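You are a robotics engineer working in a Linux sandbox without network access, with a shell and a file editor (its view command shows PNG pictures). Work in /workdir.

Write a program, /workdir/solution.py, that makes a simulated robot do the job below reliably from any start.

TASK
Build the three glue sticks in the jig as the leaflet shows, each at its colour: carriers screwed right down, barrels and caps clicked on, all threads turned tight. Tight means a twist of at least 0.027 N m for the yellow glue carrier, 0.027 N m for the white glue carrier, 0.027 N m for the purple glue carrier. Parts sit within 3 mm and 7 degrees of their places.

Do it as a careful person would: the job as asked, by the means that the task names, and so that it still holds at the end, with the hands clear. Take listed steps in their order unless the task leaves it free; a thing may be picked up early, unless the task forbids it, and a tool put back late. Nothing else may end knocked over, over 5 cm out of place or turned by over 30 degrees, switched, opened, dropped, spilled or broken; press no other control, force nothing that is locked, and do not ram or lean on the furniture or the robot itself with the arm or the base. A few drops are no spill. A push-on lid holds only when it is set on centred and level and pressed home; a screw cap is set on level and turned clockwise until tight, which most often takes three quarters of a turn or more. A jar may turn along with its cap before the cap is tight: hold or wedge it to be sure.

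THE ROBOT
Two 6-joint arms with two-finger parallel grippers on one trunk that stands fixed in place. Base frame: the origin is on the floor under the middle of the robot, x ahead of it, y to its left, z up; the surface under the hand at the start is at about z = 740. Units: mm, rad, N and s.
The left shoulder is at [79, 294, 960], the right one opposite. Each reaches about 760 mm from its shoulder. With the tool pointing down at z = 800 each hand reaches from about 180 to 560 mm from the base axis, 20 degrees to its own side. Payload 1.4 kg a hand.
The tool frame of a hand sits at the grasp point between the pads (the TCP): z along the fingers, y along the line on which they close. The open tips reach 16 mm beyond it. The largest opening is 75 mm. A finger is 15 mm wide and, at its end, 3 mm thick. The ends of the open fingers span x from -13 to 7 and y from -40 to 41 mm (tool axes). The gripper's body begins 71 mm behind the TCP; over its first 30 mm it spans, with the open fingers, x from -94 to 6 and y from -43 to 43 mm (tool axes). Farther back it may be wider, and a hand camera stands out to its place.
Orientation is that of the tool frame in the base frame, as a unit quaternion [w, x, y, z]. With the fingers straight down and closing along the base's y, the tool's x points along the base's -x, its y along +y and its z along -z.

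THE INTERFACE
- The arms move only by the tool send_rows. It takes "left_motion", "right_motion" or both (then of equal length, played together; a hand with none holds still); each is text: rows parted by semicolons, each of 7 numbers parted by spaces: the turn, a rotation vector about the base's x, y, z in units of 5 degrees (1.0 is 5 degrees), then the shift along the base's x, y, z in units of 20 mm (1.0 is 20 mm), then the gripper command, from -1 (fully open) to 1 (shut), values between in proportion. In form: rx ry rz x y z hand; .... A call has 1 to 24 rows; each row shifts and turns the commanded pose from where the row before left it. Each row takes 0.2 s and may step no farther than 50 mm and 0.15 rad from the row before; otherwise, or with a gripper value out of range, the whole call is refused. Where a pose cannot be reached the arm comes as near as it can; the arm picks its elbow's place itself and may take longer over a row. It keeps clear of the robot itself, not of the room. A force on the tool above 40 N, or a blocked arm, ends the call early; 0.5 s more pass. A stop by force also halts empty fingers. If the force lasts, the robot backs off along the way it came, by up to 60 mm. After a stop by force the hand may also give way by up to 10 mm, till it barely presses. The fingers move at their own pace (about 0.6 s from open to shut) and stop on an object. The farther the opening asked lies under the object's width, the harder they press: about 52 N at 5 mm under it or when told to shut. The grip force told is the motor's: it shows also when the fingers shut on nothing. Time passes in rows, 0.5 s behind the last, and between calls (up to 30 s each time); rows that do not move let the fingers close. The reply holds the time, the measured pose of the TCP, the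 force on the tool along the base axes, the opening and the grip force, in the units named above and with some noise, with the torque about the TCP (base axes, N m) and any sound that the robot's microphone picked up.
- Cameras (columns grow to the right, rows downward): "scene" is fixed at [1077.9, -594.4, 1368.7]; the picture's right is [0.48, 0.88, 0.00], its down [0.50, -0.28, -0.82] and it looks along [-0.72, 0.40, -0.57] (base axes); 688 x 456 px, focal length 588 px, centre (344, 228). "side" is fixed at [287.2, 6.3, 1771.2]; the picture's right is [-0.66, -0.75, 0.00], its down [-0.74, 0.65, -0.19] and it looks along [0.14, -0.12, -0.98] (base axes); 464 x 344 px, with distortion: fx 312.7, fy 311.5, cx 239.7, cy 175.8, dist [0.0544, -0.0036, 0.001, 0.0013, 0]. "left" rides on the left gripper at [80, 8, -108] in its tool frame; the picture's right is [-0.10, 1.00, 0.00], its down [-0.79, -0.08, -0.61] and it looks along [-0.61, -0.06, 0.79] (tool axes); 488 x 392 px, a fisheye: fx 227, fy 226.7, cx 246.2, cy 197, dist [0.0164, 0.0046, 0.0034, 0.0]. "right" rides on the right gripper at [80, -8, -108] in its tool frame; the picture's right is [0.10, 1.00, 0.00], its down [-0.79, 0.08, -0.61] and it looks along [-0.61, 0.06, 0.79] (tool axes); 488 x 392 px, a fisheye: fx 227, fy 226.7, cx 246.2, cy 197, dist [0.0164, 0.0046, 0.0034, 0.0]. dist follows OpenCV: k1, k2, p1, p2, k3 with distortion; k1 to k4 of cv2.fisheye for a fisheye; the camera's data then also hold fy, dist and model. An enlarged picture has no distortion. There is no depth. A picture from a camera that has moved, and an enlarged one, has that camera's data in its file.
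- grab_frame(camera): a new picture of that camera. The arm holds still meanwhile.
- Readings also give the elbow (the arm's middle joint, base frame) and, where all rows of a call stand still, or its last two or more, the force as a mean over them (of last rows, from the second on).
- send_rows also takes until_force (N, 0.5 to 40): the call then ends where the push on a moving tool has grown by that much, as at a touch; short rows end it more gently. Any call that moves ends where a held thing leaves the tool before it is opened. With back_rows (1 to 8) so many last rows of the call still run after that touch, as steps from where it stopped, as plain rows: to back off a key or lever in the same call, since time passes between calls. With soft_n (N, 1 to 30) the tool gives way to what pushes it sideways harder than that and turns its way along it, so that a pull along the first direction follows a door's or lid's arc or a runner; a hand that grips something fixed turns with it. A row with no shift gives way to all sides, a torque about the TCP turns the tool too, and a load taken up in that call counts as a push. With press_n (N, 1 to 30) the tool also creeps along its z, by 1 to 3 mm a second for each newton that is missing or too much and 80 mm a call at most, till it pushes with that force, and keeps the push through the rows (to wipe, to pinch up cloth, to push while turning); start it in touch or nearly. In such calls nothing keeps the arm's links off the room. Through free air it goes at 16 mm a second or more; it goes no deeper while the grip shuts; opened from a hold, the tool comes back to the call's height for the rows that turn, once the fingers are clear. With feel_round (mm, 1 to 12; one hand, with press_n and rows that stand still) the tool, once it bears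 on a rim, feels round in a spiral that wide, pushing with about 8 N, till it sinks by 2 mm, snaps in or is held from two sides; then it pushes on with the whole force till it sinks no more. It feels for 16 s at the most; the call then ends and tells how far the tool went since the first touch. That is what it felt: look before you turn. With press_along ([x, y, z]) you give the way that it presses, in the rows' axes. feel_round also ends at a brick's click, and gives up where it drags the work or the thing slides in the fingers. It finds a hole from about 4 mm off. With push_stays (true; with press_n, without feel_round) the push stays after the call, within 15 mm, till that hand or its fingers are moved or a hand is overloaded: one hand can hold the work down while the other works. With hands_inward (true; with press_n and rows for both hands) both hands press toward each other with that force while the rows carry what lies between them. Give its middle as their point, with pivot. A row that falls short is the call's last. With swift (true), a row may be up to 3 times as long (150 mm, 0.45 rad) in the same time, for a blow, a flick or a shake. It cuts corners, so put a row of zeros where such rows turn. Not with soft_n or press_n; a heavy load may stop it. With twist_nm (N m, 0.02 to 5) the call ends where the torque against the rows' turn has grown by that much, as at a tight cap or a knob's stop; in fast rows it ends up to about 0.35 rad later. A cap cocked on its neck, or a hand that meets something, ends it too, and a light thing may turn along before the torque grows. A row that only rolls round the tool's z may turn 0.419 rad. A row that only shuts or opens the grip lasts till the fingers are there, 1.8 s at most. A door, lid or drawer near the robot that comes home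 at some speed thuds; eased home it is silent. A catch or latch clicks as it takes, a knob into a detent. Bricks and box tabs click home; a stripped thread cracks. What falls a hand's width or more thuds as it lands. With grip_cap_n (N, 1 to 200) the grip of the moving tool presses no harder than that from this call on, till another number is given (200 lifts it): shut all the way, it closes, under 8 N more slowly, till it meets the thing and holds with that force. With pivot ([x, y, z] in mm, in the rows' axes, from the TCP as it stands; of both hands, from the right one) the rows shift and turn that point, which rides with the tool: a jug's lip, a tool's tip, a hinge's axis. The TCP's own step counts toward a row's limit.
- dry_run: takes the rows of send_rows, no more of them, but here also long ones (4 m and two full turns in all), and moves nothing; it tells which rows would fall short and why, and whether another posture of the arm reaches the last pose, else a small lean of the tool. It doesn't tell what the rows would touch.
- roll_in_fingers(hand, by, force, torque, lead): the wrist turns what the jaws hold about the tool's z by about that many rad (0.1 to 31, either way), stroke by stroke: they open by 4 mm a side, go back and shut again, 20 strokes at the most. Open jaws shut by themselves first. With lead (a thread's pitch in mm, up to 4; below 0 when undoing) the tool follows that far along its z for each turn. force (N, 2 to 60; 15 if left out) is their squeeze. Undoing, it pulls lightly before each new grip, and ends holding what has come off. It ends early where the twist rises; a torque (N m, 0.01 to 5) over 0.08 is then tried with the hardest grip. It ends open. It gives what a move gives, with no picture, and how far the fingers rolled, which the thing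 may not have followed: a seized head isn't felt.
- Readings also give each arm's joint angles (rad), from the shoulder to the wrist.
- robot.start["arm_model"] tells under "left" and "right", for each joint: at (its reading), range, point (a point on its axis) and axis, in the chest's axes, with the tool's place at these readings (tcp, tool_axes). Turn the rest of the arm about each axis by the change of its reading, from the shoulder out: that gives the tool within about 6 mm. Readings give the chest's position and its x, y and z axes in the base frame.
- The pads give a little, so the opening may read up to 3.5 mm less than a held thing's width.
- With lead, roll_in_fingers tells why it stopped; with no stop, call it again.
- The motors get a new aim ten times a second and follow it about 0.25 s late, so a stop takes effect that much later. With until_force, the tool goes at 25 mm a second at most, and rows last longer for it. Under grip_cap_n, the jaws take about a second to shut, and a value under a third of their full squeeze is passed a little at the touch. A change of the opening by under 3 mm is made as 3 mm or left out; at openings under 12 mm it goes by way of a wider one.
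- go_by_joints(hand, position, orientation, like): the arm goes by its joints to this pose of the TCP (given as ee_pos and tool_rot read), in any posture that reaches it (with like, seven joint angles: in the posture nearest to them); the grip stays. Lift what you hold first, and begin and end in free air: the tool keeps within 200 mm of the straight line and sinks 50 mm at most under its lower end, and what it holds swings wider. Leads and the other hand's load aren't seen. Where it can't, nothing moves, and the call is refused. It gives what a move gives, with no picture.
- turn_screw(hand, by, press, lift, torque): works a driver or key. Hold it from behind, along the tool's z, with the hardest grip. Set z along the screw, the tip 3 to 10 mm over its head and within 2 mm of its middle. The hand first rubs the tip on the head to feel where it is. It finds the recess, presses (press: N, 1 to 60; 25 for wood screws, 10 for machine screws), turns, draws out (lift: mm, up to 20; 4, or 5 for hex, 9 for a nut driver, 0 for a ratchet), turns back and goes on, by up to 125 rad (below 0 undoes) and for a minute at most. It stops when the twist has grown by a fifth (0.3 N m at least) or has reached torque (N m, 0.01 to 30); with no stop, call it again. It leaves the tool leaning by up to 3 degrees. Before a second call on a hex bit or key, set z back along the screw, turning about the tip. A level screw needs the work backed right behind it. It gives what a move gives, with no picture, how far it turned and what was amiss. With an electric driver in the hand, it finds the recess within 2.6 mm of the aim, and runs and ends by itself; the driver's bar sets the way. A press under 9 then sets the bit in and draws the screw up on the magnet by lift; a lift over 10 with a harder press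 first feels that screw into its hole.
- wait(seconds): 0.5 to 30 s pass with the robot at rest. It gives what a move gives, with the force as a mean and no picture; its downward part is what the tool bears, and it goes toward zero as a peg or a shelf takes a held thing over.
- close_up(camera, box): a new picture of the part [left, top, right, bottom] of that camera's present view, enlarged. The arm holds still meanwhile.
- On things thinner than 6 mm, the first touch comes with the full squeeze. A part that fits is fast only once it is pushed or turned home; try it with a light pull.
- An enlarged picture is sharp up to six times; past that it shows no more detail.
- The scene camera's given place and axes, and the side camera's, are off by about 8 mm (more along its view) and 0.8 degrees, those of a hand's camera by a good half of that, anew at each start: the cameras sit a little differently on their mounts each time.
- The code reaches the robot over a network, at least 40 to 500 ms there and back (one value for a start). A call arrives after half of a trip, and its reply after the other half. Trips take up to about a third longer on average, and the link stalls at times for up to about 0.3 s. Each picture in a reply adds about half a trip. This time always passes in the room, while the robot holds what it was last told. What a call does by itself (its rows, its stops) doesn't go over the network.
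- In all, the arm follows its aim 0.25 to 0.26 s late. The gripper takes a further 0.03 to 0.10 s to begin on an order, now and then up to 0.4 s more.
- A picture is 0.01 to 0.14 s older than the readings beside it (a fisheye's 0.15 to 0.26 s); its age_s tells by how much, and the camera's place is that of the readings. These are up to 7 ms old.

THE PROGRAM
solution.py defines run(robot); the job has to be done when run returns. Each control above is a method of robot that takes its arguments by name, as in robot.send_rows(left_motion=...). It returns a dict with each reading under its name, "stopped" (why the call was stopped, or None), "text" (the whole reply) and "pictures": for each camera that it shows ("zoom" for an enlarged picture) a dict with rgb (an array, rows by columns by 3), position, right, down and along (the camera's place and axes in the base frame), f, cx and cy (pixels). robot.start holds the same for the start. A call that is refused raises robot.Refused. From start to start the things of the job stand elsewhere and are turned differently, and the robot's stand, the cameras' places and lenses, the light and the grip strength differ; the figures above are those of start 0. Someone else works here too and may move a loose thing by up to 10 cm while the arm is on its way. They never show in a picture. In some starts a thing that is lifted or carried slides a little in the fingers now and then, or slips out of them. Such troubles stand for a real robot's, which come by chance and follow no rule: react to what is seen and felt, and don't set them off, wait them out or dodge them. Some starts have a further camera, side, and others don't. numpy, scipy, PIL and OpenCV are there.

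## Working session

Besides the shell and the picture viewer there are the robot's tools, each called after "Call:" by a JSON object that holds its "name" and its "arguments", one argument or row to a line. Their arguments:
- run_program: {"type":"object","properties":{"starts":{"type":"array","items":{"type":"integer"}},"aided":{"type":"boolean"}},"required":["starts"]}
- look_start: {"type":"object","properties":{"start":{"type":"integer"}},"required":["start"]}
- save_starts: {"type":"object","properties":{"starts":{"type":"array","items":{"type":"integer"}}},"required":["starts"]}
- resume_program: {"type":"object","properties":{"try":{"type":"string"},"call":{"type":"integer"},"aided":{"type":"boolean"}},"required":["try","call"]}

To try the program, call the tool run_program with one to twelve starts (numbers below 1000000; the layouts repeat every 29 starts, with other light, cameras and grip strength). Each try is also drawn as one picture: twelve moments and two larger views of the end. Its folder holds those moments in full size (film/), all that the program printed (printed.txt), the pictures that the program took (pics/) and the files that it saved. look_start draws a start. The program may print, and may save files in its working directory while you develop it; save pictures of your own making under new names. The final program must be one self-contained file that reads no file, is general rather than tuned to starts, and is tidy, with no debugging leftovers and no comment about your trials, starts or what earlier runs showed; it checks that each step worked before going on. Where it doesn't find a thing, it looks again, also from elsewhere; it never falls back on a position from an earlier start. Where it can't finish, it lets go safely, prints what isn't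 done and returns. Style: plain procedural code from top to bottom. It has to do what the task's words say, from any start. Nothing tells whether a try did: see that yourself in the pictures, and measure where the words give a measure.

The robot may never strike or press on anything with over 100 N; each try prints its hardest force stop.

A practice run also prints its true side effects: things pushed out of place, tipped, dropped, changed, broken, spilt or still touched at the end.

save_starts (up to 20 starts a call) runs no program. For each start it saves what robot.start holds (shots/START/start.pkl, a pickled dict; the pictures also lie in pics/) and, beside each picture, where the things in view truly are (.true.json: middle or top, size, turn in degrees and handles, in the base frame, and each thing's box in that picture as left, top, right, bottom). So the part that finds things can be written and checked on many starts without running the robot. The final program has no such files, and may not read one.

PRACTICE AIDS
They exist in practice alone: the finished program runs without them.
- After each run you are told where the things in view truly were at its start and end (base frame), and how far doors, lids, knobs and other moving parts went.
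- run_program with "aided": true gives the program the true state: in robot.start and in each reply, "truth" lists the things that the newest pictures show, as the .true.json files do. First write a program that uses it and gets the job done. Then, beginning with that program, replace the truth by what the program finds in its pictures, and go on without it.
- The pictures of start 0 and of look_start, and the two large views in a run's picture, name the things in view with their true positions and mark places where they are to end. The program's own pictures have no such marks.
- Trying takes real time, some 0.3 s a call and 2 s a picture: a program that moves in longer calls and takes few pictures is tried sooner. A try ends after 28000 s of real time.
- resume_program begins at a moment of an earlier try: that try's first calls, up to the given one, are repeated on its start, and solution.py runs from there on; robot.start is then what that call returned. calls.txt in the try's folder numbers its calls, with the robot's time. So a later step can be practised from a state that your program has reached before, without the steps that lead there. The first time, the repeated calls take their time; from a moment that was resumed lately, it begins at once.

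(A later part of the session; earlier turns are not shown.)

```bash
cd /workdir && cat src/c_vision.py src/d_jig.py
```

```text
# ---------------------------------------------------------------- edge models

def line(a, b, count=7):
    """Edge samples from a to b, each a point and a tangent."""
    a, b = np.array(a, float), np.array(b, float)
    share = np.arange(1, count + 1)[:, None] / (count + 1)
    return np.c_[a + share * (b - a), np.tile(unit(b - a), (count, 1))]


def polygon(corners, count=7):
    return np.vstack([line(corners[i - 1], corners[i], count) for i in range(len(corners))])


def circle(radius, z):
    a = np.linspace(0, 2 * np.pi, int(4 + 3 * radius), endpoint=False)
    return np.c_[radius * np.cos(a), radius * np.sin(a), 0 * a + z, -np.sin(a), np.cos(a), 0 * a]


def hexagon(half_flats, z, y=0.0):
    a, radius = np.arange(6) * 60 * DEG, half_flats / np.cos(30 * DEG)
    return np.c_[radius * np.cos(a), y + radius * np.sin(a), np.full(6, z)]


def jig_edges():
    near, far, half = LABEL
    edges = []
    for y in (-SOCKET_PITCH, 0, SOCKET_PITCH):
        edges += [polygon(hexagon(flats, SOCKET_DEPTH, y)) for flats in SOCKET_FLATS]
        edges.append(polygon([[near, y - half, 0], [near, y + half, 0], [far, y + half, 0], [far, y - half, 0]]))
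    return np.vstack(edges)


def finger_outlines(opening):
    return [(FINGER + [0, opening / 2, 0]) * [1, side, 1] for side in (-1, 1)]


def finger_edges(opening):
    return np.vstack([line(a, b, count) for outline in finger_outlines(opening)
                      for a, b, count in zip(outline, outline[1:], (16, 8, 4, 2, 12, 14))])


def part_edges(kind, eye):
    """A part's rims and its outline as seen from eye, in the part's own frame."""
    shape = SHAPES[kind]
    edges = [circle(radius, z) for radius, z in shape["rims"]]
    for (r0, z0), (r1, z1) in zip(shape["outline"], shape["outline"][1:]):
        if r0 == r1:
            spread = np.arccos(min(1.0, r0 / max(np.hypot(eye[0], eye[1]), 1e-6)))
            for a in np.arctan2(eye[1], eye[0]) + np.array([-spread, spread]):
                x, y = r0 * np.cos(a), r0 * np.sin(a)
                edges.append(line([x, y, z0], [x, y, z1], int(2 + (z1 - z0) / 2.2)))
    if "hexagon" in shape:
        low, high = hexagon(shape["hexagon"][0], 0), hexagon(*shape["hexagon"])
        edges += [polygon(low), polygon(high)] + [line(a, b) for a, b in zip(low, high)]
    return np.vstack(edges)


def within(kind, points, margin=-0.15):
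    """Which of the points, given in a part's frame, lie in the part grown by margin."""
    shape = SHAPES[kind]
    radii, heights = np.array(shape["outline"]).T
    x, y, z = np.moveaxis(points, -1, 0)
    found = (z > heights[0] - margin) & (z < heights[-1] + margin)
    found &= np.hypot(x, y) < np.interp(z, heights, radii) + margin
    if "hexagon" in shape:
        flats, top = shape["hexagon"]
        across = np.maximum(abs(y), abs(y) / 2 + abs(x) * np.cos(30 * DEG))
        found |= (z > -margin) & (z < top + margin) & (across < flats + margin)
    return found


def hidden(points, eye, kind, pose, margin=-0.15):
    """Which of the points a part at this pose hides from the eye."""
    R, p = pose
    start, way = (points - p) @ R, unit(eye - points) @ R
    found = abs(np.cross(start, way)[:, 2]) < 17.5 * np.hypot(way[:, 0], way[:, 1])
    reach = np.r_[np.arange(0.3, 6, 0.3), np.arange(6, 150, 1.0)]
    found[found] = within(kind, start[found, None] + reach[None, :, None] * way[found, None], margin).any(axis=1)
    return found


def behind_hand(pic, points):
    """Which of the points the fingers or the gripper's body hide."""
    R, p = pic["tool"]
    if "fingers" not in pic:
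        pic["fingers"] = np.zeros(pic["rgb"].shape[:2], np.uint8)
        for outline, side in zip(finger_outlines(pic["opening"]), (-1, 1)):
            root = outline[-1] + [[0, 6 * side, -27], [0, -22 * side, -27]]
            corners = project(pic, np.vstack([outline, root]) @ R.T + p).clip(-3000, 3000).astype(np.int32)
            cv2.fillPoly(pic["fingers"], [corners], 1)
            cv2.polylines(pic["fingers"], [corners], True, 1, 6)
    u, v = np.clip(project(pic, points), 0, np.array(pic["fingers"].shape[::-1]) - 1).astype(int).T
    local, eye = (points - p) @ R, (pic["position"] - p) @ R
    beside = abs(local[:, 1]) > pic["opening"] / 2
    return (beside & (pic["fingers"][v, u] > 0)) | (eye[0] - local[:, 0] > 1.85 * (local[:, 2] - eye[2]))


def visible_edges(pic, kind, pose, others=(), floor=-np.inf):
    """The edge samples of a part or of the jig, above floor, that neither it, the hand nor others hide."""
    R, p = pose
    eye = pic["position"]
    edges = jig_edges() if kind == "jig" else part_edges(kind, R.T @ (eye - p))
    points = edges[:, :3] @ R.T + p
    seen = ~behind_hand(pic, points) & (points[:, 2] > floor) & in_view(pic, project(pic, points), -150)
    if kind != "jig":
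        seen &= ~hidden(points, eye, kind, pose)
    for other, place in others:
        seen &= ~hidden(points, eye, other, place, 0.7)
    return edges[seen]


# ---------------------------------------------------------------- fitting models to pictures

def project(pic, points):
    d = np.asarray(points, float) - pic["position"]
    x, y, z = d @ pic["right"], d @ pic["down"], d @ pic["along"]
    if pic.get("model") == "fisheye":
        r = np.hypot(x, y) + 1e-9
        angle = np.arctan2(r, z)
        scale = angle * (1 + sum(k * angle ** (2 * i + 2) for i, k in enumerate(pic["dist"]))) / r
    else:
        scale = 1 / np.maximum(z, 1e-3)
    return np.stack([pic["cx"] + pic["f"] * x * scale, pic["cy"] + pic.get("fy", pic["f"]) * y * scale], -1)


def in_view(pic, uv, border=4):
    rows, columns = pic["rgb"].shape[:2]
    return (uv > border).all(-1) & (uv < [columns - border, rows - border]).all(-1)


def sample(image, uv):
    at = (uv - 0.5).astype(np.float32)
    return cv2.remap(image, at[..., 0], at[..., 1], cv2.INTER_CUBIC, borderMode=cv2.BORDER_REPLICATE)


def tones(pic):
    """The picture as brightness and two colour differences."""
    if "tones" not in pic:
        rgb = cv2.GaussianBlur(pic["rgb"].astype(np.float32), (0, 0), 0.7)
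        pic["tones"] = np.dstack([rgb.mean(2), 1.2 * (rgb[..., 0] - rgb[..., 1]), 1.2 * (rgb[..., 2] - rgb[..., 1])])
    return pic["tones"]


def edge_maps(pic):
    """For eight directions, how clearly an edge with that normal runs near each pixel."""
    if "edges" not in pic:
        soft = cv2.GaussianBlur(tones(pic), (0, 0), 0.8)
        level = cv2.blur(soft[..., 0], (15, 15))[..., None] + 25
        gx, gy = cv2.Sobel(soft, -1, 1, 0) / 4 / level, cv2.Sobel(soft, -1, 0, 1) / 4 / level
        slopes = [np.linalg.norm(gx * np.cos(a) + gy * np.sin(a), axis=2) for a in np.arange(8) * np.pi / 8]
        maps = [np.clip((slopes[i] - 1.5 * slopes[(i + 4) % 8] - 0.01) / 0.12, 0, 1) for i in range(8)]
        pic["edges"] = np.array([cv2.GaussianBlur(cv2.dilate(m, np.ones((3, 3))), (0, 0), 1.2) for m in maps])
        pic["edges"][:, [0, -1]] = pic["edges"][:, :, [0, -1]] = 0
    return pic["edges"]


def image_edges(pic, edges, pose):
    """Where edge samples fall in the picture, and their normals there."""
    points = edges[:, :3] @ pose[0].T + pose[1]
    uv = project(pic, points)
    tangent = unit(project(pic, points + 0.1 * edges[:, 3:] @ pose[0].T) - uv)
    return uv, tangent[:, ::-1] * [1, -1]


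def direction(normal):
    return np.round(np.arctan2(normal[:, 1], normal[:, 0]) / (np.pi / 8)).astype(int) % 8


def edge_scores(pic, edges, pose, shifts):
    """How well the edges lie on the picture's for each of many shifts of the pose."""
    maps, way = edge_maps(pic), direction(image_edges(pic, edges, pose)[1])
    uv = project(pic, (edges[:, :3] @ pose[0].T + pose[1])[None] + shifts[:, None])
    u, v = np.moveaxis(np.clip(uv, 0, np.array(maps.shape[:0:-1]) - 1).astype(int), -1, 0)
    return maps[way, v, u].mean(axis=1)


def nearest_edges(pic, uv, normal, reach):
    """How far along each normal the likeliest edge lies, and how clear it is."""
    steps = np.arange(-reach - 2, reach + 2.1)
    across = uv[:, None] + steps[None, :, None] * normal[:, None]
    along = normal[:, None, ::-1] * [-1, 1]
    profile = sum(sample(tones(pic), across + k * along) for k in (-2, 0, 2)) / 3
    slope = np.linalg.norm(profile[:, 2:] - profile[:, :-2], axis=2) / (profile[..., 0].mean(1)[:, None] + 25)
    before, here, after = slope[:, :-2], slope[:, 1:-1], slope[:, 2:]
    offset = steps[2:-2] + 0.5 * (before - after) / np.minimum(before - 2 * here + after, -1e-9)
    merit = np.sqrt(np.minimum(here, 0.25)) * np.exp(-0.5 * (steps[2:-2] / (0.7 * reach)) ** 2)
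    merit *= (here > before) & (here >= after) & (here > 0.035)
    best = np.arange(len(uv)), merit.argmax(axis=1)
    clear = np.minimum(here[best] / 0.12, 1) * (merit[best] > 0)
    return offset[best] * (clear > 0), clear


def fit(pic, edges_at, pose, free_mm=10.0, free_turn=0.1, reaches=(8, 6, 4, 3, 3)):
    """Move a pose till its edges lie on the picture's; gives the pose and the share that match."""
    R, p = pose
    prior = 1 / np.r_[np.broadcast_to(free_mm, 3), np.broadcast_to(free_turn, 3)] ** 2
    for reach in reaches:
        edges = edges_at((R, p))
        uv, normal = image_edges(pic, edges, (R, p))
        shown = in_view(pic, uv)
        if shown.sum() < 12:
            return pose, 0.0
        points, uv, normal = edges[shown, :3], uv[shown], normal[shown]
        offset, clear = nearest_edges(pic, uv, normal, reach)
        goal = uv + offset[:, None] * normal
        for step in range(4):
            lever = points @ R.T
            nudges = [0 * lever] + [0 * lever + e for e in np.eye(3)] + [np.cross(e, lever) for e in np.eye(3)]
            misses = ((project(pic, lever + p + 1e-3 * np.array(nudges)) - goal) * normal).sum(-1)
            miss, slopes = misses[0], (misses[1:] - misses[0]) / 1e-3
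            weighted = slopes * clear / (1 + (miss * (2 + 1.5 * step) / reach) ** 2) ** 2
            moved = np.r_[p - pose[1], turn_of(R @ pose[0].T)]
            change = -np.linalg.solve(weighted @ slopes.T + np.diag(prior), weighted @ miss + prior * moved)
            R, p = turn(change[3:]) @ R, p + change[:3]
    return (R, p), float(np.mean((clear > 0.3) & (abs(miss) < 1.2)))


def best_shift(pic, edges, pose, across):
    """The shift across the view, up to so many mm, that lays the edges best on the picture's."""
    maps = edge_maps(pic)
    uv, normal = image_edges(pic, edges, pose)
    gain = pic["f"] / ((edges[:, :3] @ pose[0].T + pose[1] - pic["position"]) @ pic["along"])
    step = 3 / gain.mean()
    span = np.arange(-np.ceil(across / step), np.ceil(across / step) + 1) * step
    u, v = (np.clip(uv[:, i, None] + gain[:, None] * span, 0, maps.shape[2 - i] - 1).astype(int) for i in (0, 1))
    scores = maps[direction(normal)[:, None, None], v[:, :, None], u[:, None, :]].mean(axis=0)
    row, column = np.unravel_index(scores.argmax(), scores.shape)
    return scores.max(), shifted(pose, span[column] * pic["right"] + span[row] * pic["down"])


def locate(pic, edges_at, poses, across, deep, free_turn, tries=3):
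    """Search round each of the poses, fit the likeliest finds and give the best with its match."""
    finds = []
    for pose in poses:
        edges, ray = edges_at(pose), pose[1] - pic["position"]
        count = 1 + 2 * int(np.ceil(deep / (0.025 * np.linalg.norm(ray))))
        if len(edges) >= 12:
            finds += [best_shift(pic, edges[::1 + len(edges) // 120], shifted(pose, depth * unit(ray)), across)
                      for depth in np.linspace(-deep, deep, count)]
    finds.sort(key=lambda find: -find[0])
    fits = [fit(pic, edges_at, pose, 10.0, free_turn) for _, pose in finds[:tries]]
    return max(fits, key=lambda result: result[1], default=(poses[0], 0.0))


# ---------------------------------------------------------------- the jig, and calibration on it

def plane_grid(x_range, y_range, z, step):
    x, y = np.meshgrid(np.arange(*x_range, step), np.arange(*y_range, step), indexing="ij")
    return np.dstack([x, y, np.full(x.shape, z)])


def hues(rgb):
    """Red and blue against green, on a log scale."""
    logs = np.log(np.maximum(rgb.astype(np.float32), 0) + 8)
    return logs[..., 0] - logs[..., 1], logs[..., 2] - logs[..., 1]


def blue_plate(pic):
    """Where a wide picture shows the jig's blue plate."""
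    grid = plane_grid((280, 720), (-560, 220), JIG_Z, 4.0)
    uv = project(pic, grid)
    red, blue = hues(sample(pic["rgb"], uv))
    bluish = np.clip(np.minimum(blue + 0.05, -red - 0.05), 0, 0.15) * in_view(pic, uv)
    score = sum(weight * cv2.blur(bluish, size, borderType=cv2.BORDER_CONSTANT)
                for weight, size in ((1, (56, 17)), (-1, (66, 33))))
    return grid[np.unravel_index(score.argmax(), score.shape)]


def viewpoint(arm, point, swing=0.0, tilt=20 * DEG, away=130.0):
    """A reachable pose from which the camera sees the point below the fingertips."""
    for extra in range(0, 300, 20):
        R = tool_axes(heading(arm, point) + swing, min(tilt + extra / 400, 50 * DEG))
        pose = R, point - R @ [15, 0, away + extra]
        if pose[1][2] > VIEW_Z and reachable(arm, pose):
            break
    return pose


def calibrate_mount(arm):
    """Find how the camera sits on the hand from where it sees the fingers."""
    for width in (60, 45, 70, 35):
        set_grip(arm, width)
        send(arm, [STILL] * 2)
        tool = tool_pose(arm)
        pic = close_picture(arm, tool[1] - 8 * tool[0][:, 2], 50)
        edges = finger_edges(arm.opening)
        seen, match = locate(pic, lambda _: edges, [pic["tool"]], 14, 18, 0.004)
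        if match > 0.7:
            arm.mount = compose(inverse(seen), camera_pose(pic))
            print("mount", arm.side, match, arm.mount[1] - arm.mount_given[1])  #dbg
            return True
    return False


def sight_jig(arm, guess, across):
    """The jig's pose as a close picture from here shows it, with the picture; or None."""
    pic = close_picture(arm, guess[1], 125)
    spread = 4 * DEG if across > 20 else 0.0
    poses = [(turn([a, 0, b]) @ guess[0], guess[1])
             for a in {-spread, 0, spread} for b in {k * spread for k in range(-3, 4)}]
    deep = 0.004 * across * np.linalg.norm(guess[1] - pic["position"])
    pose, match = locate(pic, lambda at: visible_edges(pic, "jig", at), poses, across, deep, 0.1, 5)
    pose, match = fit(pic, lambda at: visible_edges(pic, "jig", at), pose)
    return (pic, pose) if match > 0.7 else None


def fit_offsets(arm, sightings):
    """The joints' offsets that make all sightings show one level jig; gives that jig's pose."""
    def misses(x):
        found = [compose(correction(arm, joints, x[:6]), pose) for joints, pose in sightings]
        errors = [np.r_[p - x[6:9], 300 * turn_of(R @ turn(x[9] * UP).T)] for R, p in found]
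        return np.r_[np.concatenate(errors), x[:6] / 0.04, (x[8] - JIG_Z) / 2]

    start = np.r_[arm.offsets, sightings[0][1][1], 0]
    result = least_squares(misses, start, loss="soft_l1", x_scale=[0.003] * 6 + [1, 1, 1, 0.003])
    arm.offsets = result.x[:6]
    print("offsets", arm.side, np.degrees(arm.offsets), result.x[6:9], np.degrees(result.x[9]), result.fun[:-7].std())  #dbg
    return upright(result.x[6:9], result.x[9])


def calibrate(arm, first_look):
    """Look at the jig from several sides and learn the arm's offsets. Gives the jig's pose, or None."""
    sightings, jig = [], None
    for shift in ([0, 0, 0], [0, -70, 20], [-40, 70, 30], [30, 0, -30]):
        move(arm, viewpoint(arm, first_look + shift, away=230))
        if arm.mount is arm.mount_given and not calibrate_mount(arm):
            continue
        found = sight_jig(arm, upright(blue_plate(still_picture(arm))), 25)
        if found:
            break
    else:
        return None
    for swing, aside, tilt, away in ((25, -50, 30, 150), (-25, -50, 10, 140), (0, 0, 35, 170), (-25, 50, 25, 140),
                                     (25, 50, 10, 150), (0, 0, 0, 140), (None,) * 4):
        if found:
            pic, pose = found
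            sightings.append((arm.joints, compose(compose(arm.read, inverse(pic["tool"])), pose)))
            jig = fit_offsets(arm, sightings)
        if swing is not None:
            move(arm, viewpoint(arm, jig[1] + [0, aside, 0], swing * DEG, tilt * DEG, away))
            found = sight_jig(arm, jig, 16)
    return jig if len(sightings) >= 3 else None
```

```bash
cd /workdir && cat src/e_parts.py
```

```text
# ---------------------------------------------------------------- finding the parts

def colour_at(pic, points):
    """The colour that most of these points show, or None."""
    uv = project(pic, points)
    uv = uv[in_view(pic, uv) & ~behind_hand(pic, points)]
    if len(uv) < 8:
        return None
    red, blue = hues(sample(pic["rgb"], uv[None])[0])
    yellow, purple = (blue < -0.36) & (red > 0), (blue > 0.08) & (red + blue > 0.3)
    shares = dict(yellow=yellow.mean(), purple=purple.mean(), white=(~yellow & ~purple & (red > -0.14)).mean())
    colour = max(shares, key=shares.get)
    return colour if shares[colour] > 0.55 else None


def colour_of(pic, kind, pose):
    body = 17.0 if kind == "knob" else height_of(kind)
    points = np.vstack([circle(0.7 * radius_of(kind), share * body)[:, :3] for share in (0.35, 0.6, 0.85)])
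    return colour_at(pic, points @ pose[0].T + pose[1])


def read_labels(arm, jig):
    """Each colour's socket as its place along the jig, from the labels; or None."""
    near, far, half = LABEL
    label = plane_grid((near + 3, far - 2), (3 - half, half - 2), 0.0, 2.0).reshape(-1, 3)
    for swing in (0, 25, -25):
        move(arm, viewpoint(arm, jig[1], swing * DEG, away=170))
        found = sight_jig(arm, jig, 16)
        if found:
            pic, (R, p) = found
            places = {colour_at(pic, (label + [0, y, 0]) @ R.T + p): y for y in (-SOCKET_PITCH, 0.0, SOCKET_PITCH)}
            if set(places) == set(COLOURS):
                return places
    return None


def socket_of(cell, colour, height=0.0):
    return compose(cell.jig, upright([0, cell.sockets[colour], height]))


def stacked(cell):
    """The parts built so far, each as (kind, pose)."""
    return [(kind, socket_of(cell, colour, REST[kind])) for colour in COLOURS for kind in cell.built[colour]]


def ways_to_rest(kind, spot, fallen):
    """Groups of poses in which to look for a part: standing, or also fallen with its top either way."""
    groups = [[upright(spot, yaw * DEG) for yaw in range(0, 60 if kind == "knob" else 1, 15)]]
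    for lean, roll, ground in FALLS[kind] if fallen else ():
        side = turn([0, lean * DEG, 0]) @ turn(roll * DEG * UP)
        for yaws in (range(0, 180, 6), range(180, 360, 6)) if lean < 180 else ([0],):
            groups.append([resting(kind, turn(yaw * DEG * UP) @ side, spot + ground * UP) for yaw in yaws])
    return groups


def free_turn(kind, pose, lean):
    """How freely a fit may turn a resting part about the base's axes."""
    return [lean, lean, 0.2 if kind == "knob" else 1e-4] if stands(pose) else 0.2


def scan(pic, kind, poses, half):
    """Where parts seem to rest in one of these poses, shifted by up to half; each as (weight, pose)."""
    def edges_at(pose):
        return visible_edges(pic, kind, pose)

    grid = plane_grid((-half, half), (-half, half), 0.0, 2.0)
    scores = []
    for R, p in poses:
        edges = part_edges(kind, R.T @ (pic["position"] - p))
        edges = edges[~hidden(edges[:, :3] @ R.T + p, pic["position"], kind, (R, p))]
        scores.append([edge_scores(pic, edges[::1 + len(edges) // 70], (R, p), row) for row in grid])
    which, scores = np.argmax(scores, axis=0), np.max(scores, axis=0)
    finds = []
    for _ in range(5):
        at = np.unravel_index(scores.argmax(), scores.shape)
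        if scores[at] < 0.4:
            break
        guess = shifted(poses[which[at]], grid[at])
        slack, reaches = (1, (6, 4, 3)) if stands(guess) else (2.5, (8, 6, 4, 3, 3))
        pose, match = fit(pic, edges_at, guess, slack * np.array([5, 5, 1.5]), free_turn(kind, guess, 0.01), reaches)
        shown = in_view(pic, image_edges(pic, edges_at(pose), pose)[0])
        rests = max(abs(pose[1] - guess[1])[2] / 14, abs(lean_of(pose[0]) - lean_of(guess[0])) / (6 * DEG)) < slack
        if match > 0.55 and shown.mean() > 0.8 and rests:
            finds.append(((match - 0.45) * shown.sum(), pose))
        scores[np.linalg.norm(grid - grid[at], axis=2) < 22] = 0
    return finds


def in_line(eye, kind, pose, point):
    """Whether the line of sight to a point passes through a part."""
    axis = pose[1] + np.linspace(0, height_of(kind), 12)[:, None] * pose[0][:, 2]
    return np.linalg.norm(np.cross(axis - eye, unit(point - eye)), axis=1).min() < radius_of(kind)


def look_round(cell, arm, centres, half):
    """Note where loose parts stand in the squares round these centres. Gives those that were seen."""
    wanted = {(kind, colour) for kind in KINDS for colour in COLOURS if kind not in cell.built[colour]}
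    finds = []
    for centre in centres:
        centre = np.r_[centre[:2], (TABLE_Z + TRAY_Z) / 2]
        pic = close_picture(arm, centre + 25 * UP, half + 25)
        note("scan", "-", pic, centre, half)  #dbg
        for kind in {kind for kind, _ in wanted}:
            fallen = any((kind, colour) in cell.missed & wanted for colour in COLOURS)
            for weight, pose in (find for way in ways_to_rest(kind, centre, fallen) for find in scan(pic, kind, way, half)):
                colour = colour_of(pic, kind, pose)
                as_known = same_lie(pose, cell.loose.get((kind, colour), pose))
                finds.append((weight if as_known else 0.87 * weight, kind, colour, pose))
    seen, taken = set(), stacked(cell)
    for weight, kind, colour, pose in sorted(finds, key=lambda find: -find[0]):
        middle = pose[1] + min(height_of(kind) / 2, 15) * pose[0][:, 2]
        near = min(distance(cell.right, middle), distance(cell.left, middle)) < 660
        if (kind, colour) in wanted - seen and near and not any(in_line(pic["position"], *part, middle) for part in taken):
            known = cell.loose.get((kind, colour))
            if known is None or np.linalg.norm(known[1] - pose[1]) < 25 or weight > cell.weights[kind, colour] * 0.8:
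                cell.loose[kind, colour], cell.weights[kind, colour] = pose, weight
                seen.add((kind, colour))
                taken.append((kind, pose))
    print("seen", arm.side, [(k, c, int(cell.weights[k, c]), cell.loose[k, c][1].round().tolist() + ([] if stands(cell.loose[k, c]) else [round(np.degrees(bearing_of(cell.loose[k, c])))])) for k, c in sorted(seen)])  #dbg
    return seen


def take_turn(cell, arm):
    """Clear the other arm out of this one's way."""
    park(cell.left if arm is cell.right else cell.right)


def survey(cell, centre):
    """Look from above over the table round a point."""
    arm, centre = cell.right, np.r_[centre[:2], TRAY_Z]
    take_turn(cell, arm)
    arm.width = 75
    travel(arm, viewpoint(arm, centre, tilt=12 * DEG, away=280), VIEW_Z)
    return look_round(cell, arm, centre + plane_grid((-120, 121), (-120, 121), 0.0, 120.0).reshape(-1, 3), 75)


def search(cell, kind, colour):
    """Look for a part where it was last or by its like; then for a fallen one too, all over the work place."""
    alike = [pose[1] for (other, _), pose in cell.loose.items() if other == kind]
    first = [cell.last_seen[kind, colour]] if (kind, colour) in cell.last_seen else alike[:1]
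    if (kind, colour) not in cell.missed and any((kind, colour) in survey(cell, centre) for centre in first):
        return True
    cell.missed.add((kind, colour))
    sides = (1, -1) if KINDS.index(kind) < 3 else (-1, 1)
    rest = [cell.jig[1] + [x, side * y, 0] for side in sides for x, y in ((0, 270), (-90, 330), (70, 330), (-60, 60))]
    return any((kind, colour) in survey(cell, centre) for centre in first + rest)


def gauge(arm, kind, guess, across):
    """A resting part's pose from a close picture, or None."""
    pic = close_picture(arm, middle_of(kind, guess), max(height_of(kind) / 2, 16) + across + 6)
    pose, match = locate(pic, lambda at: visible_edges(pic, kind, at), [guess], across, 10, free_turn(kind, guess, 0.008), 4)
    note("gauge", kind, pic, pose, match)  #dbg
    print("gauge", kind, show(pose), "%.2f" % match)  #dbg
    return pose if match > 0.5 else None
```

```bash
cd /workdir && cat src/f_grasp.py
```

```text
# ---------------------------------------------------------------- taking and carrying

def grasp_pose(foot, yaw, tilt, tip):
    """The tool with its pads over a point, and the fingers' lowest corner tip mm higher than it."""
    R = tool_axes(yaw, tilt)
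    return R, foot + UP * (tip + 4 * np.cos(tilt) + 5.3 * abs(np.sin(tilt))) - 12 * R[:, 2]


def grasp_of(kind, part, yaw, tilt):
    """The tool round a standing or lying part, at about this yaw."""
    if stands(part):
        square = wrap(yaw_of(part[0]) - yaw, 60 * DEG) if kind == "knob" else 0.0
        return grasp_pose(part[1], yaw + square, tilt, TIP[kind])
    along = 16.0 if kind == "knob" else 0.6 * height_of(kind)
    under = part[1] + along * part[0][:, 2] * [1, 1, 0] - rise_of(kind, part[0]) * UP
    return grasp_pose(under, yaw + wrap(bearing_of(part) - yaw, 180 * DEG), tilt, radius_of(kind) - 7)


def open_width(kind):
    return 2 * radius_of(kind) + 22


def obstacles(cell, kind, colour):
    """Every known part but this one and its own stack."""
    own = socket_of(cell, colour)[1]
    loose = [(other, pose) for (other, tone), pose in cell.loose.items() if (other, tone) != (kind, colour)]
    return loose + [(other, pose) for other, pose in stacked(cell) if np.hypot(*(pose[1] - own)[:2]) > 20]


def is_clear(tool, width, parts):
    """Whether the gripper's body and its camera keep off the table, and they and the fingers off these parts."""
    underside = plane_grid((-94, 7), (-43, 44), -71.0, 14.28).reshape(-1, 3)
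    camera = [[60, -14, -112], [60, 14, -112], [98, -21, -108], [98, 21, -108], [80, 0, -92], [95, 0, -95]]
    body = np.vstack([underside, camera]) @ tool[0].T + tool[1]
    fingers = [line(a, b, 4)[:, :3] for outline in finger_outlines(width) for a, b in zip(outline, outline[1:])]
    points = np.vstack([body, np.vstack(fingers) @ tool[0].T + tool[1]])
    for kind, (R, foot) in parts:
        x, y, z = ((points - foot) @ R).T
        if (np.maximum(np.hypot(x, y) - radius_of(kind), abs(z - height_of(kind) / 2) - height_of(kind) / 2) < 5).any():
            return False
    return body[:, 2].min() > TABLE_Z + 12


def stance(arm, kind, pose, tilt, rise, keyed, parts):
    """A yaw at which the hand can hold a part at this pose and rise mm above it, with the elbow's bend; or None."""
    ahead = heading(arm, pose[1])
    if keyed:
        offsets = wrap(yaw_of(pose[0]) - ahead, 60 * DEG) + np.array([0, 60, -60]) * DEG
    else:
        offsets = np.arange(-75, 76, 15) * DEG
    for offset in sorted(offsets, key=abs):
        tool = grasp_pose(pose[1], ahead + offset, tilt, TIP[kind])
        if is_clear(tool, open_width(kind), parts):
            bend = min(elbow_bend(arm, shifted(tool, z * UP)) for z in (0, rise))
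            if bend > MIN_ELBOW:
                return SimpleNamespace(yaw=ahead + offset, bend=bend)
    return None


def plan_move(cell, arm, kind, colour, goal, into_jig):
    """How the arm takes a part and holds it at the goal, with a well bent elbow and little tilt; or None."""
    parts, keyed, jobs = obstacles(cell, kind, colour), kind == "knob", []
    rise = ENTRY[kind] - REST[kind] + 14 if into_jig else 15
    for tilt in TILTS:
        there = stance(arm, kind, goal, tilt, rise, keyed and into_jig, parts)
        here = there and stance(arm, kind, cell.loose[kind, colour], tilt, 25, keyed, parts)
        if here:
            bend = min(here.bend + 0.1, there.bend, STEADY_ELBOW)
            jobs.append(SimpleNamespace(cell=cell, arm=arm, kind=kind, colour=colour, yaw=here.yaw, tilt=tilt,
                                        goal=goal, goal_yaw=there.yaw, goal_tilt=tilt, into_jig=into_jig,
                                        place=upright(ENTRY[kind] * UP), ease=bend - 1.2 * tilt ** 2,
                                        strained=here.bend < min(there.bend, EASY_ELBOW) or tilt > 32 * DEG))
            jobs[-1].bends = here.bend, there.bend  #dbg
            if bend == STEADY_ELBOW:
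                break
    return max(jobs, key=lambda job: job.ease, default=None)


def free_spots(cell, kind, colour):
    """Places to stand a part, where one stood before or in front of the jig; the handiest first."""
    others = [pose[1] for _, pose in obstacles(cell, kind, colour)]
    loose = [pose[1] for pose in cell.loose.values() if stands(pose)]
    table = [compose(cell.jig, upright([-100, y, TABLE_Z - JIG_Z]))[1] for y in (-40, 0, 40)]
    spots = [spot for spot in table if all(np.hypot(*(spot - p)[:2]) > 115 for p in loose + cell.vacated)]
    spots += [spot for spot in cell.vacated if all(np.hypot(*(spot - p)[:2]) > 55 for p in others)]
    return sorted(spots, key=lambda spot: max(distance(cell.right, spot) + 60, distance(cell.left, spot)))


def plan_fetch(cell, kind, colour):
    """The right hand takes the part to the jig; one that is too far the left hand brings nearer first."""
    direct = plan_move(cell, cell.right, kind, colour, socket_of(cell, colour, REST[kind]), True)
    far = distance(cell.right, cell.loose[kind, colour][1])
    if direct is None or direct.strained:
        for spot in free_spots(cell, kind, colour):
            relay = distance(cell.right, spot) < far - 30 and plan_move(cell, cell.left, kind, colour, upright(spot), False)
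            if relay and (direct is None or relay.ease > direct.ease):
                return relay
    return direct


def plan_righting(cell, kind, colour):
    """How a hand stands a fallen part up by a quarter turn of its wrist, or else lays it ready for that; or None."""
    part, parts, arms = cell.loose[kind, colour], obstacles(cell, kind, colour), (cell.right, cell.left)

    def usable(arm, tool):
        poses = tool, raised_to(tool, clear_level(cell) + 20)
        return is_clear(tool, open_width(kind), parts) and all(reachable(arm, pose) for pose in poses)

    def ready(pose):
        tools = [grasp_of(kind, pose, bearing_of(pose) + swing, tilt) for swing, tilt, _, _ in RIGHTINGS[:2]]
        return stands(pose) or any(usable(arm, tool) for arm, tool in product(arms, tools))

    for swing, tilt, goal_tilt, handiest in RIGHTINGS:
        yaw = bearing_of(part) + swing
        tool = grasp_of(kind, part, yaw, tilt)
        held = compose(inverse(tool), part)
        offsets = sorted(np.arange(-120, 121, 15) * DEG, key=lambda offset: abs(abs(offset) - handiest))
        able = [arm for arm in arms if usable(arm, tool)]
        for arm, offset, spot in product(able, offsets, free_spots(cell, kind, colour)):
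            goal_yaw = heading(arm, spot) + offset
            goal = resting(kind, tool_axes(goal_yaw, goal_tilt) @ held[0], spot)
            if usable(arm, compose(goal, inverse(held))) and ready(goal):
                return SimpleNamespace(cell=cell, arm=arm, kind=kind, colour=colour, yaw=yaw, tilt=tilt,
                                       goal=goal, goal_yaw=goal_yaw, goal_tilt=goal_tilt, into_jig=False)
    return None


def clear_level(cell):
    """The height above everything that stands on the table, with room for a part that slides in the fingers."""
    tops = [pose[1][2] + height_of(kind) for kind, pose in stacked(cell)]
    return max([TRAY_Z + height_of("barrel")] + tops) + HEADROOM


def forget(cell, kind, colour):
    cell.last_seen[kind, colour] = cell.loose.pop((kind, colour))[1]


def holding(job):
    return -4 < job.arm.opening - 2 * radius_of(job.kind) < 5


def close_on(job, part, yaw):
    """Come down round a part under the camera's eye and grip it. Tells whether it is held."""
    arm, kind = job.arm, job.kind
    above = max(height_of(kind) - TIP[kind] + 10, 24)
    for rise, across in ((above, 9), (9, 5), (0, None)):
        tool = shifted(grasp_of(kind, part, yaw, job.tilt), rise * UP)
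        move(arm, drawn_in(arm, tool), step_mm=6 + rise / 2)
        part = gauge(arm, kind, part, across) if across else part
        if part is None:
            return False
    R, p = compose(inverse(tool_pose(arm)), part)
    job.held = aligned(R, unit(R[:, 2] * [1, 0, 1])), p * [1, 0, 1]
    set_grip(arm, 0, grip_cap_n=SQUEEZE[kind])
    send(arm, [STILL] * 2)
    print("gripped", kind, job.colour, "held", show(job.held), "y", p[1], "opening", arm.opening)  #dbg
    return holding(job)


def take(job):
    """Look at the part and its neighbours from above, and grip it if it is still where it was."""
    cell, arm, key = job.cell, job.arm, (job.kind, job.colour)
    take_turn(cell, arm)
    expected, level = cell.loose[key], clear_level(cell) + 10
    tool = grasp_of(job.kind, expected, job.yaw, job.tilt)
    arm.width = open_width(job.kind)
    travel(arm, drawn_in(arm, raised_to(tool, level), EASY_ELBOW), level)
    if key not in look_round(cell, arm, [middle_of(job.kind, expected)], 70):
        print("!! gone", key)  #dbg
        forget(cell, *key)
        return False
    part = cell.loose[key]
    moved = np.linalg.norm(part[1] - expected[1]) > 25 or not same_lie(part, expected)
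    if moved or not is_clear(grasp_of(job.kind, part, job.yaw, job.tilt), arm.width - 8, obstacles(cell, *key)):
        return False
    job.origin, gripped = part, close_on(job, part, job.yaw)
    forget(cell, *key)
    if stands(part):
        cell.vacated.append(part[1])
    if not gripped:
        print("!! not gripped")  #dbg
        set_grip(arm, open_width(job.kind))
    return gripped


def held_pose(job, pic, floor=-np.inf):
    """Find anew how the part sits in the fingers. Gives its pose in the room, or None."""
    def edges_at(pose):
        return visible_edges(pic, job.kind, pose, floor=floor)

    guess, sideways = compose(pic["tool"], job.held), pic["tool"][0][:, 1]
    pose, match = locate(pic, edges_at, [guess], 2, 1, 0.01, 2)
    if match < 0.7 or np.linalg.norm(pose[1] - guess[1]) > 2:
        poses = [compose(pic["tool"], compose((turn([0, swing, 0]), np.zeros(3)), compose(job.held, upright(-slide * UP))))
                 for swing in np.arange(-4, 5) * 5 * DEG for slide in (0, 16)]
        other, better = locate(pic, edges_at, poses, 12, 8, 0.05, 5)
        if better > match + 0.05 and abs((other[1] - guess[1]) @ sideways) < 1.5:
            pose, match = other, better
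    note("held", job.kind, pic, pose, match)  #dbg
    job.match = match  #dbg
    if match < 0.4:
        return None
    job.held = compose(inverse(pic["tool"]), pose)
    return pose


def tool_for(job, goal, axes):
    """The tool's pose, about in these axes, that holds the part on the goal's foot and axis."""
    return compose((aligned(axes @ job.held[0], goal[0][:, 2]), goal[1]), inverse(job.held))


def see_held(job):
    """Look how the part sits in the fingers. Tells whether it is held and seen."""
    middle = middle_of(job.kind, compose(tool_pose(job.arm), job.held)) - 6 * UP
    radius = max(height_of(job.kind) / 2, 16) + 20
    seen = holding(job) and held_pose(job, close_picture(job.arm, middle, radius)) is not None
    print("lifted", show(job.held), seen and "%.2f" % job.match)  #dbg
    return seen


def carry(job, goal, axes, height):
    """Bring the part so high over a goal, with a look at it before it comes down. Tells whether it is still held."""
    arm = job.arm
    over = tool_for(job, raised_to(goal, clear_level(job.cell)), axes)
    for _ in range(2):
        if travel(arm, drawn_in(arm, over, EASY_ELBOW), over[1][2]):
            break
    see_held(job)
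    if holding(job) and not move(arm, tool_for(job, shifted(goal, height * UP), axes), step_mm=15):
        send(arm, [STILL] * 4)
    return holding(job)


def let_go(job):
    set_grip(job.arm, open_width(job.kind) - 8)
    nudge(job.arm, 10 * UP)


def back_off(arm):
    nudge(arm, 10 * UP - 24 * arm.read[0][:, 2], 12)


def set_down(job, goal, axes):
    """Carry the part to a goal, lower it till the table or the tray takes it, and let go."""
    arm = job.arm
    if not carry(job, goal, axes, 14):
        return note_loss(job)
    nudge(arm, -6 * UP, 3)
    unloaded = arm.force[2]
    for _ in range(10):
        nudge(arm, -2 * UP)
        if arm.force[2] > unloaded + 2.5:
            break
    nudge(arm, 2 * UP)
    R, p = part = compose(tool_pose(arm), job.held)
    print("set down", p, "goal", goal[1], "lean %.1f" % np.degrees(lean_of(R)), "steps", _, "force", unloaded, arm.force)  #dbg
    job.cell.loose[job.kind, job.colour] = aligned(R) if stands(part) else R, p
    let_go(job)
    back_off(arm)


def note_loss(job):
    """Open the empty hand, and note where the part left it."""
    print("!! lost", job.kind, job.colour, tool_pose(job.arm)[1], job.arm.opening)  #dbg
    job.cell.last_seen[job.kind, job.colour] = tool_pose(job.arm)[1]
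    job.cell.missed.add((job.kind, job.colour))
    set_grip(job.arm, open_width(job.kind))


def put_back(job):
    """Draw the held part off its stick and stand it where it was taken."""
    print("!! put back", job.kind, job.colour)  #dbg
    foot = compose(tool_pose(job.arm), job.held)[1]
    nudge(job.arm, max(socket_of(job.cell, job.colour, ENTRY[job.kind] + 10)[1][2] - foot[2], 0) * UP)
    set_down(job, job.origin, tool_axes(job.yaw, job.tilt))
```

```bash
cd /workdir && cat src/g_build.py
```

```text
# ---------------------------------------------------------------- fitting the parts

def stack_picture(job, height):
    """A picture of a socket and a part so high over it, with the jig found anew in it; or None."""
    cell, top = job.cell, height + min(height_of(job.kind), 70)
    pic = close_picture(job.arm, socket_of(cell, job.colour, top / 2 - 8)[1], top / 2 + 26)
    edges = visible_edges(pic, "jig", cell.jig, stacked(cell) + [(job.kind, socket_of(cell, job.colour, height))])
    guess = upright(cell.jig[1], yaw_of(cell.jig[0]))
    jig, match = locate(pic, lambda _: edges, [guess], 7, 7, 0.005)
    if match < 0.82:
        wider = locate(pic, lambda _: edges, [guess, cell.surveyed_jig], 16, 16, 0.005, 7)
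        jig, match = max((jig, match), wider, key=lambda find: find[1])
    note("stack", "jig", pic, jig, match)  #dbg
    job.jig_match = match  #dbg
    if match < 0.6:
        return None
    cell.jig = jig
    return pic


def sight(job):
    """See where the held part is, counted from its socket. Tells whether it could."""
    cell = job.cell
    height = compose(tool_pose(job.arm), job.held)[1][2] - socket_of(cell, job.colour)[1][2]
    pic = stack_picture(job, height) if holding(job) else None
    part = pic and held_pose(job, pic, socket_of(cell, job.colour, SOCKET_DEPTH)[1][2] - 0.3)
    if part:
        job.place = compose(inverse(socket_of(cell, job.colour)), part)
        print("  sight", job.place[1], "lean", np.degrees(job.place[0][:2, 2]), "yaw %.1f" % np.degrees(wrap(yaw_of(job.place[0]), 60 * DEG)), "m %.2f %.2f" % (job.jig_match, job.match), "held", job.held[1], "F", job.arm.force)  #dbg
    return bool(part)


def steer(job, point):
    """Step the held part from where it was seen to a point over its socket, upright and in line with it."""
    R = job.place[0] if lean_of(job.place[0]) < 0.8 * DEG else aligned(job.place[0])
    if job.kind == "knob":
        R = turn(-wrap(yaw_of(R), 60 * DEG) * UP) @ R
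    socket = socket_of(job.cell, job.colour)
    now, goal = (compose(socket, compose(part, inverse(job.held))) for part in (job.place, (R, np.array(point))))
    return send(job.arm, rows_between(now, goal, 4, 0.04) + [STILL] * 2) and sight(job)


def wiggle(job):
    """Circle a little, so that a part that is caught on an edge finds its way."""
    spin = 2 * DEG if job.kind == "knob" else 0.0
    poses = [upright([0, 0, 0])]
    poses += [upright([r * np.cos(a), r * np.sin(a), 0], spin * np.sin(1.5 * a))
              for r, a in zip(np.linspace(1, 3.5, 16), np.arange(16) * np.pi / 4)]
    rows = [rows_between(a, b, 10, 1)[0] for a, b in zip(poses, poses[1:] + poses[:1])]
    return send(job.arm, rows + [STILL] * 2) and sight(job)


def line_up(job, aside):
    """Glide down to just over the part's entry, with every step toward the socket's axis."""
    entry, close = ENTRY[job.kind], 0.35 if job.kind in ("knob", "cap") else 0.9
    if job.place[1][2] < entry + 1 and not steer(job, [*job.place[1][:2], entry + 9]):
        return False
    for attempt in range(4):
        for gap in (9, 5.5, 2.5):
            if (gap == 9 or job.place[1][2] > entry + gap + 1) and not steer(job, [*aside, entry + gap]):
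                return False
        if np.linalg.norm(job.place[1][:2] - aside) < close * (1.3 + attempt / 2):
            break
    return True


def slide_to(job, point):
    """Lower the held part to a point; if it stays short, step again and wiggle. Tells whether it is still seen."""
    for attempt in range(3):
        if job.place[1][2] < point[2] + 2.2:
            break
        blocked = attempt == 2 or attempt == 1 and job.arm.force[2] > 3
        if not (wiggle(job) if blocked else steer(job, point)):
            return False
        if blocked:
            break
    return True


def slide_down(job):
    """Slide the held part down by its stages; where it catches, lift it and try again."""
    stages = STAGES[job.kind]
    for aside in ([0, 0], [0, 0], [0.7, 0], [-0.7, 0], [0, 0.6], [0, -0.6], [1.5, 0], [-1.5, 0]):
        if not sight(job):
            return False
        started = job.place[1][2] < stages[0] + 2.2 and np.hypot(*job.place[1][:2]) < 4
        if not started and not line_up(job, aside):
            return False
        for stage in stages:
            if not slide_to(job, [*aside, stage]):
                return False
            if job.place[1][2] > stage + 2.2:
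                print("caught", job.kind, job.place[1])  #dbg
                nudge(job.arm, (job.place[1][2] - stage + 5) * UP)
                break
        else:
            return True
    return False


def pushing(arm, pose, lever, force):
    """The aim at which the soft joints push straight down from a pose with this force, lever mm from the tool."""
    joints = solve_joints(arm, pose)[0]
    reached, slopes = forward(arm, joints)
    torques = slopes.T @ np.r_[-force * UP, np.cross(lever, -force * UP)]
    return compose(compose(forward(arm, joints + torques / JOINT_STIFFNESS)[0], inverse(reached)), pose)


def press_home(job):
    """Push harder and harder, keeping the stick upright. Tells whether the part snapped or took the hardest push."""
    arm, unloaded_jig = job.arm, job.cell.jig
    arm.aim = anchor = arm.read
    arm.heard, home = "", False
    lever = arm.read[0] @ job.held[1]

    def aim_for(force):
        return pushing(arm, (anchor[0], np.r_[anchor[1][:2], arm.read[1][2]]), lever, force)

    for force in range(3, 46, 3):
        anchor = shifted(anchor, -0.5 * (job.place[1] + 25 * job.place[0][:, 2]) * [1, 1, 0])
        ran = follow(arm, [aim_for(force)], 4, 0.03, 4)
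        home = "snap" in arm.heard or arm.force[2] > HARDEST_PUSH or not ran and force > 25
        if home or not ran or not sight(job) or np.hypot(*job.place[1][:2]) > 8:
            break
    print("pressed", force, arm.force[2], arm.heard)  #dbg
    if not ran:
        force = arm.force[2]
        arm.aim = aim_for(force)
    for share in (0.5, 0.1, 0, 0):
        follow(arm, [aim_for(share * force)], 4, 0.03)
    job.cell.jig = unloaded_jig
    return home


def stack_height(job, expected):
    """How high the free part stands on its socket's axis, or None if it is not there."""
    kind = job.kind
    pic = stack_picture(job, expected)
    if pic is None:
        return None
    socket = socket_of(job.cell, job.colour)
    heights = np.arange(REST[kind] - 2, max(expected + 8, STAGES[kind][-1] + 3), 2.0)
    pose, match = locate(pic, lambda at: visible_edges(pic, kind, at, floor=socket[1][2] + SOCKET_DEPTH),
                         [shifted(socket, height * UP) for height in heights], 1, 0, 0.01, 5)
    R, p = compose(inverse(socket), pose)
    note("free", kind, pic, pose, match)  #dbg
    print("  free", kind, p, "lean", np.degrees(R[:2, 2]), "m %.2f %.2f" % (job.jig_match, match))  #dbg
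    return p[2] if match > 0.45 and np.hypot(*p[:2]) < 3 and lean_of(R) < 5 * DEG else None


def check_height(job):
    """Let go and see how high the part stands, from farther off too if it is not at its end; None if it is gone."""
    let_go(job)
    height = stack_height(job, job.place[1][2])
    if not at_end(job, height):
        back_off(job.arm)
        height = stack_height(job, job.place[1][2]) or height
    return height


def at_end(job, height):
    return height is not None and abs(height - REST[job.kind]) < 1.2


def plan_stroke(job):
    """The longest clockwise stroke that the hand can make round the socket, with a well bent elbow if it can."""
    arm, parts, axis = job.arm, obstacles(job.cell, job.kind, job.colour), socket_of(job.cell, job.colour)[1]
    feet = [axis + height * UP for height in (REST["carrier"], STAGES["carrier"][-1] + 3)]
    best = job.tilt, [job.goal_yaw] * 3
    for elbow, enough in ((STEADY_ELBOW, 10), (MIN_ELBOW, 0)):
        for tilt in TILTS[:-1]:
            yaws = []
            for yaw in heading(arm, axis) + np.arange(64, -65, -8) * DEG:
                tools = [grasp_pose(foot, yaw, tilt, TIP["carrier"]) for foot in feet]
                free = is_clear(tools[0], 38, parts) and all(reachable(arm, tool, elbow) for tool in tools)
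                yaws = yaws + [yaw] if free else []
                best = max(best, (tilt, yaws), key=lambda stroke: len(stroke[1]))
            if len(best[1]) > 13:
                break
        if len(best[1]) >= enough:
            break
    tilt, yaws = best
    print("strokes", np.degrees(tilt), np.degrees([yaws[0], yaws[-1]]))  #dbg
    return SimpleNamespace(tilt=tilt, yaws=np.array(yaws), axis=axis, trims=np.zeros((len(yaws), 3)),
                           marks=[1, len(yaws) // 2, len(yaws) - 1])


def stroke_pose(stroke, step, foot):
    return grasp_pose(foot, stroke.yaws[step], stroke.tilt, TIP["carrier"] - 0.5)


def swing(arm, stroke, steps, heights, step_turn, force=0.0):
    """Lead the hand through these steps of the stroke, each for a carrier at its height, bearing down on it."""
    poses = [as_read(arm, stroke_pose(stroke, step, stroke.axis + heights[step] * UP)) for step in steps]
    aims = [shifted(pushing(arm, pose, 12 * pose[0][:, 2], force), trim) for pose, trim in zip(poses, stroke.trims[steps])]
    return follow(arm, aims, 8, step_turn)


def stroke_miss(job, stroke, step, height):
    """How far the hand is from its place at this step, by the jig as it was last seen."""
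    foot = compose(tool_pose(job.arm), inverse(stroke_pose(stroke, step, np.zeros(3))))[1]
    return foot - socket_of(job.cell, job.colour, height)[1]


def make_stroke(job, stroke, height, gripping):
    """Turn the carrier by one stroke; or rehearse it with open fingers and trim its path by what the camera sees."""
    heights = np.maximum(height - THREAD_PITCH * (stroke.yaws[1] - stroke.yaws) / (2 * np.pi), REST["carrier"])
    if gripping:
        set_grip(job.arm, 0, grip_cap_n=9)
    for start, end, share in zip(stroke.marks, stroke.marks[1:], np.eye(3)[1:]):
        swing(job.arm, stroke, range(start + 1, end + 1), heights, 0.075, 2.0 * gripping)
        if not gripping and stack_picture(job, height):
            miss = stroke_miss(job, stroke, end, heights[end])
            print("  rehearse", end, miss)  #dbg
            stroke.trims -= np.outer(np.interp(range(len(heights)), stroke.marks, share), miss)
        elif PROBE and stack_picture(job, height): print("  gripped", end, stroke_miss(job, stroke, end, heights[end]), job.arm.force, [(t['centre'], t['tilt']) for t in job.arm.robot.reply.get('truth', []) if t['name'] == job.colour + ' twist knob'])  #dbg
    set_grip(job.arm, 38)
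    return heights[-1] if gripping else height


def screw_down(job):
    """Turn the carrier down stroke by stroke, and on at the bottom till it slips in a light grip."""
    arm, stroke, height = job.arm, plan_stroke(job), min(job.place[1][2], STAGES["carrier"][-1] + 2)
    step, sweep = abs(stroke.yaws - job.goal_yaw).argmin(), stroke.yaws[1] - stroke.yaws[-1]
    turned = past_bottom = 0.0
    rehearsals, top = 0, height
    set_grip(arm, 38)
    arm.aim = arm.read
    for count in range(70):
        swing(arm, stroke, [*range(step, -1, -1), 1], np.full(len(stroke.yaws), height), 0.149)
        aimed, height, step = height, stack_height(job, height), stroke.marks[-1]
        if height is None or turned > 720 * DEG and top - height < 2:
            return False
        miss = stroke_miss(job, stroke, 1, aimed)
        print("  start", miss)  #dbg
        stroke.trims -= 0.8 * miss
        ready = np.linalg.norm(miss + (aimed - height) * UP) < 1.5 + 0.5 * rehearsals
        if count == 0 or not ready:
            rehearsals += 1
            make_stroke(job, stroke, height, False)
            continue
        turned, past_bottom = turned + sweep, past_bottom + sweep * (height < REST["carrier"] + 1.2)
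        height = make_stroke(job, stroke, height, True)
        job.place = upright(height * UP)
        if past_bottom > 150 * DEG:
            return True
    return False


def grip_again(job, height):
    """Grip the part where it stands so high on its stick. Tells whether it is held."""
    print("!! grip again", job.kind, job.colour, height)  #dbg
    set_grip(job.arm, open_width(job.kind))
    return close_on(job, socket_of(job.cell, job.colour, height), job.goal_yaw)


def fetch(cell, kind, colour):
    """Bring a part over its socket in the right hand. Gives that job, or None."""
    for _ in range(8):
        if (kind, colour) not in cell.loose and not search(cell, kind, colour):
            return None
        job = (plan_fetch if stands(cell.loose[kind, colour]) else plan_righting)(cell, kind, colour)
        if job is None:
            print("!! no plan")  #dbg
            return None
        print("== plan", kind, colour, job.arm.side, np.degrees([job.tilt, job.yaw, job.goal_yaw, job.goal_tilt]), job.goal[1], "t", job.arm.robot.last["time_s"])  #dbg
        if not take(job):
            continue
        nudge(job.arm, 20 * UP, 7)
        seen, axes = see_held(job), tool_axes(job.goal_yaw, job.goal_tilt)
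        if not holding(job):
            note_loss(job)
        elif not seen:
            print("!! unseen in hand")  #dbg
            set_down(job, job.origin, tool_axes(job.yaw, job.tilt))
        elif not job.into_jig:
            set_down(job, job.goal, axes)
        elif carry(job, job.goal, axes, ENTRY[kind] - REST[kind] + 14):
            return job
        else:
            note_loss(job)
    return None


def install(cell, kind, colour):
    """Fetch a part and fit it, with a fresh grip after each failure. Tells whether it sits fast at its end."""
    job = None
    for attempt in range(5):
        job = job or fetch(cell, kind, colour)
        if job is None:
            return False
        down = slide_down(job)
        if not down and holding(job):
            job = put_back(job)
            continue
        if kind == "carrier":
            fast = screw_down(job)
        else:
            fast = kind in ("knob", "core") or down and press_home(job)
        height = check_height(job)
        print("INSTALLED", kind, colour, fast, height)  #dbg
        if height is None:
            job = note_loss(job)
        elif fast and at_end(job, height):
            return True
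        elif attempt == 4 or not grip_again(job, height):
            set_grip(job.arm, open_width(kind))
            break
    return False


# ---------------------------------------------------------------- the job

def set_up(robot, right, left):
    """Calibrate both arms on the jig, read its labels and survey both sides of it. Gives the cell, or None."""
    park(left)
    jig = calibrate(right, blue_plate(robot.start["pictures"]["scene"]))
    sockets = jig and read_labels(right, jig)
    if not sockets:
        return None
    cell = SimpleNamespace(right=right, left=left, jig=jig, surveyed_jig=jig, sockets=sockets, loose={}, weights={},
                           last_seen={}, missed=set(), vacated=[], built={colour: [] for colour in COLOURS})
    take_turn(cell, left)
    jig_from_left = calibrate(left, jig[1])
    if jig_from_left:
        left.frame = compose(jig, inverse(jig_from_left))
    for side in (-1, 1):
        survey(cell, jig[1] + [-20, 280 * side, 0])
    return cell


def build(cell):
    """Do the leaflet's steps in their order, within each step the nearest part first."""
    for step, kind in enumerate(KINDS):
        for colour in sorted(COLOURS, key=lambda c: distance(cell.right, cell.loose.get((kind, c), cell.jig)[1])):
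            if len(cell.built[colour]) == step:
                checkpoint(kind + "_" + colour, cell)  #dbg
                if install(cell, kind, colour):
                    cell.built[colour].append(kind)


def run(robot):
    right, left = make_arm(robot, "right"), make_arm(robot, "left")
    cell = set_up(robot, right, left)
    if cell:
        build(cell)
        build(cell)
    park(left)
    park(right)
    for colour in COLOURS:
        missing = [kind for kind in KINDS if not cell or kind not in cell.built[colour]]
        if missing:
            print("Not done on the %s stick: %s." % (colour, ", ".join(missing)))
```

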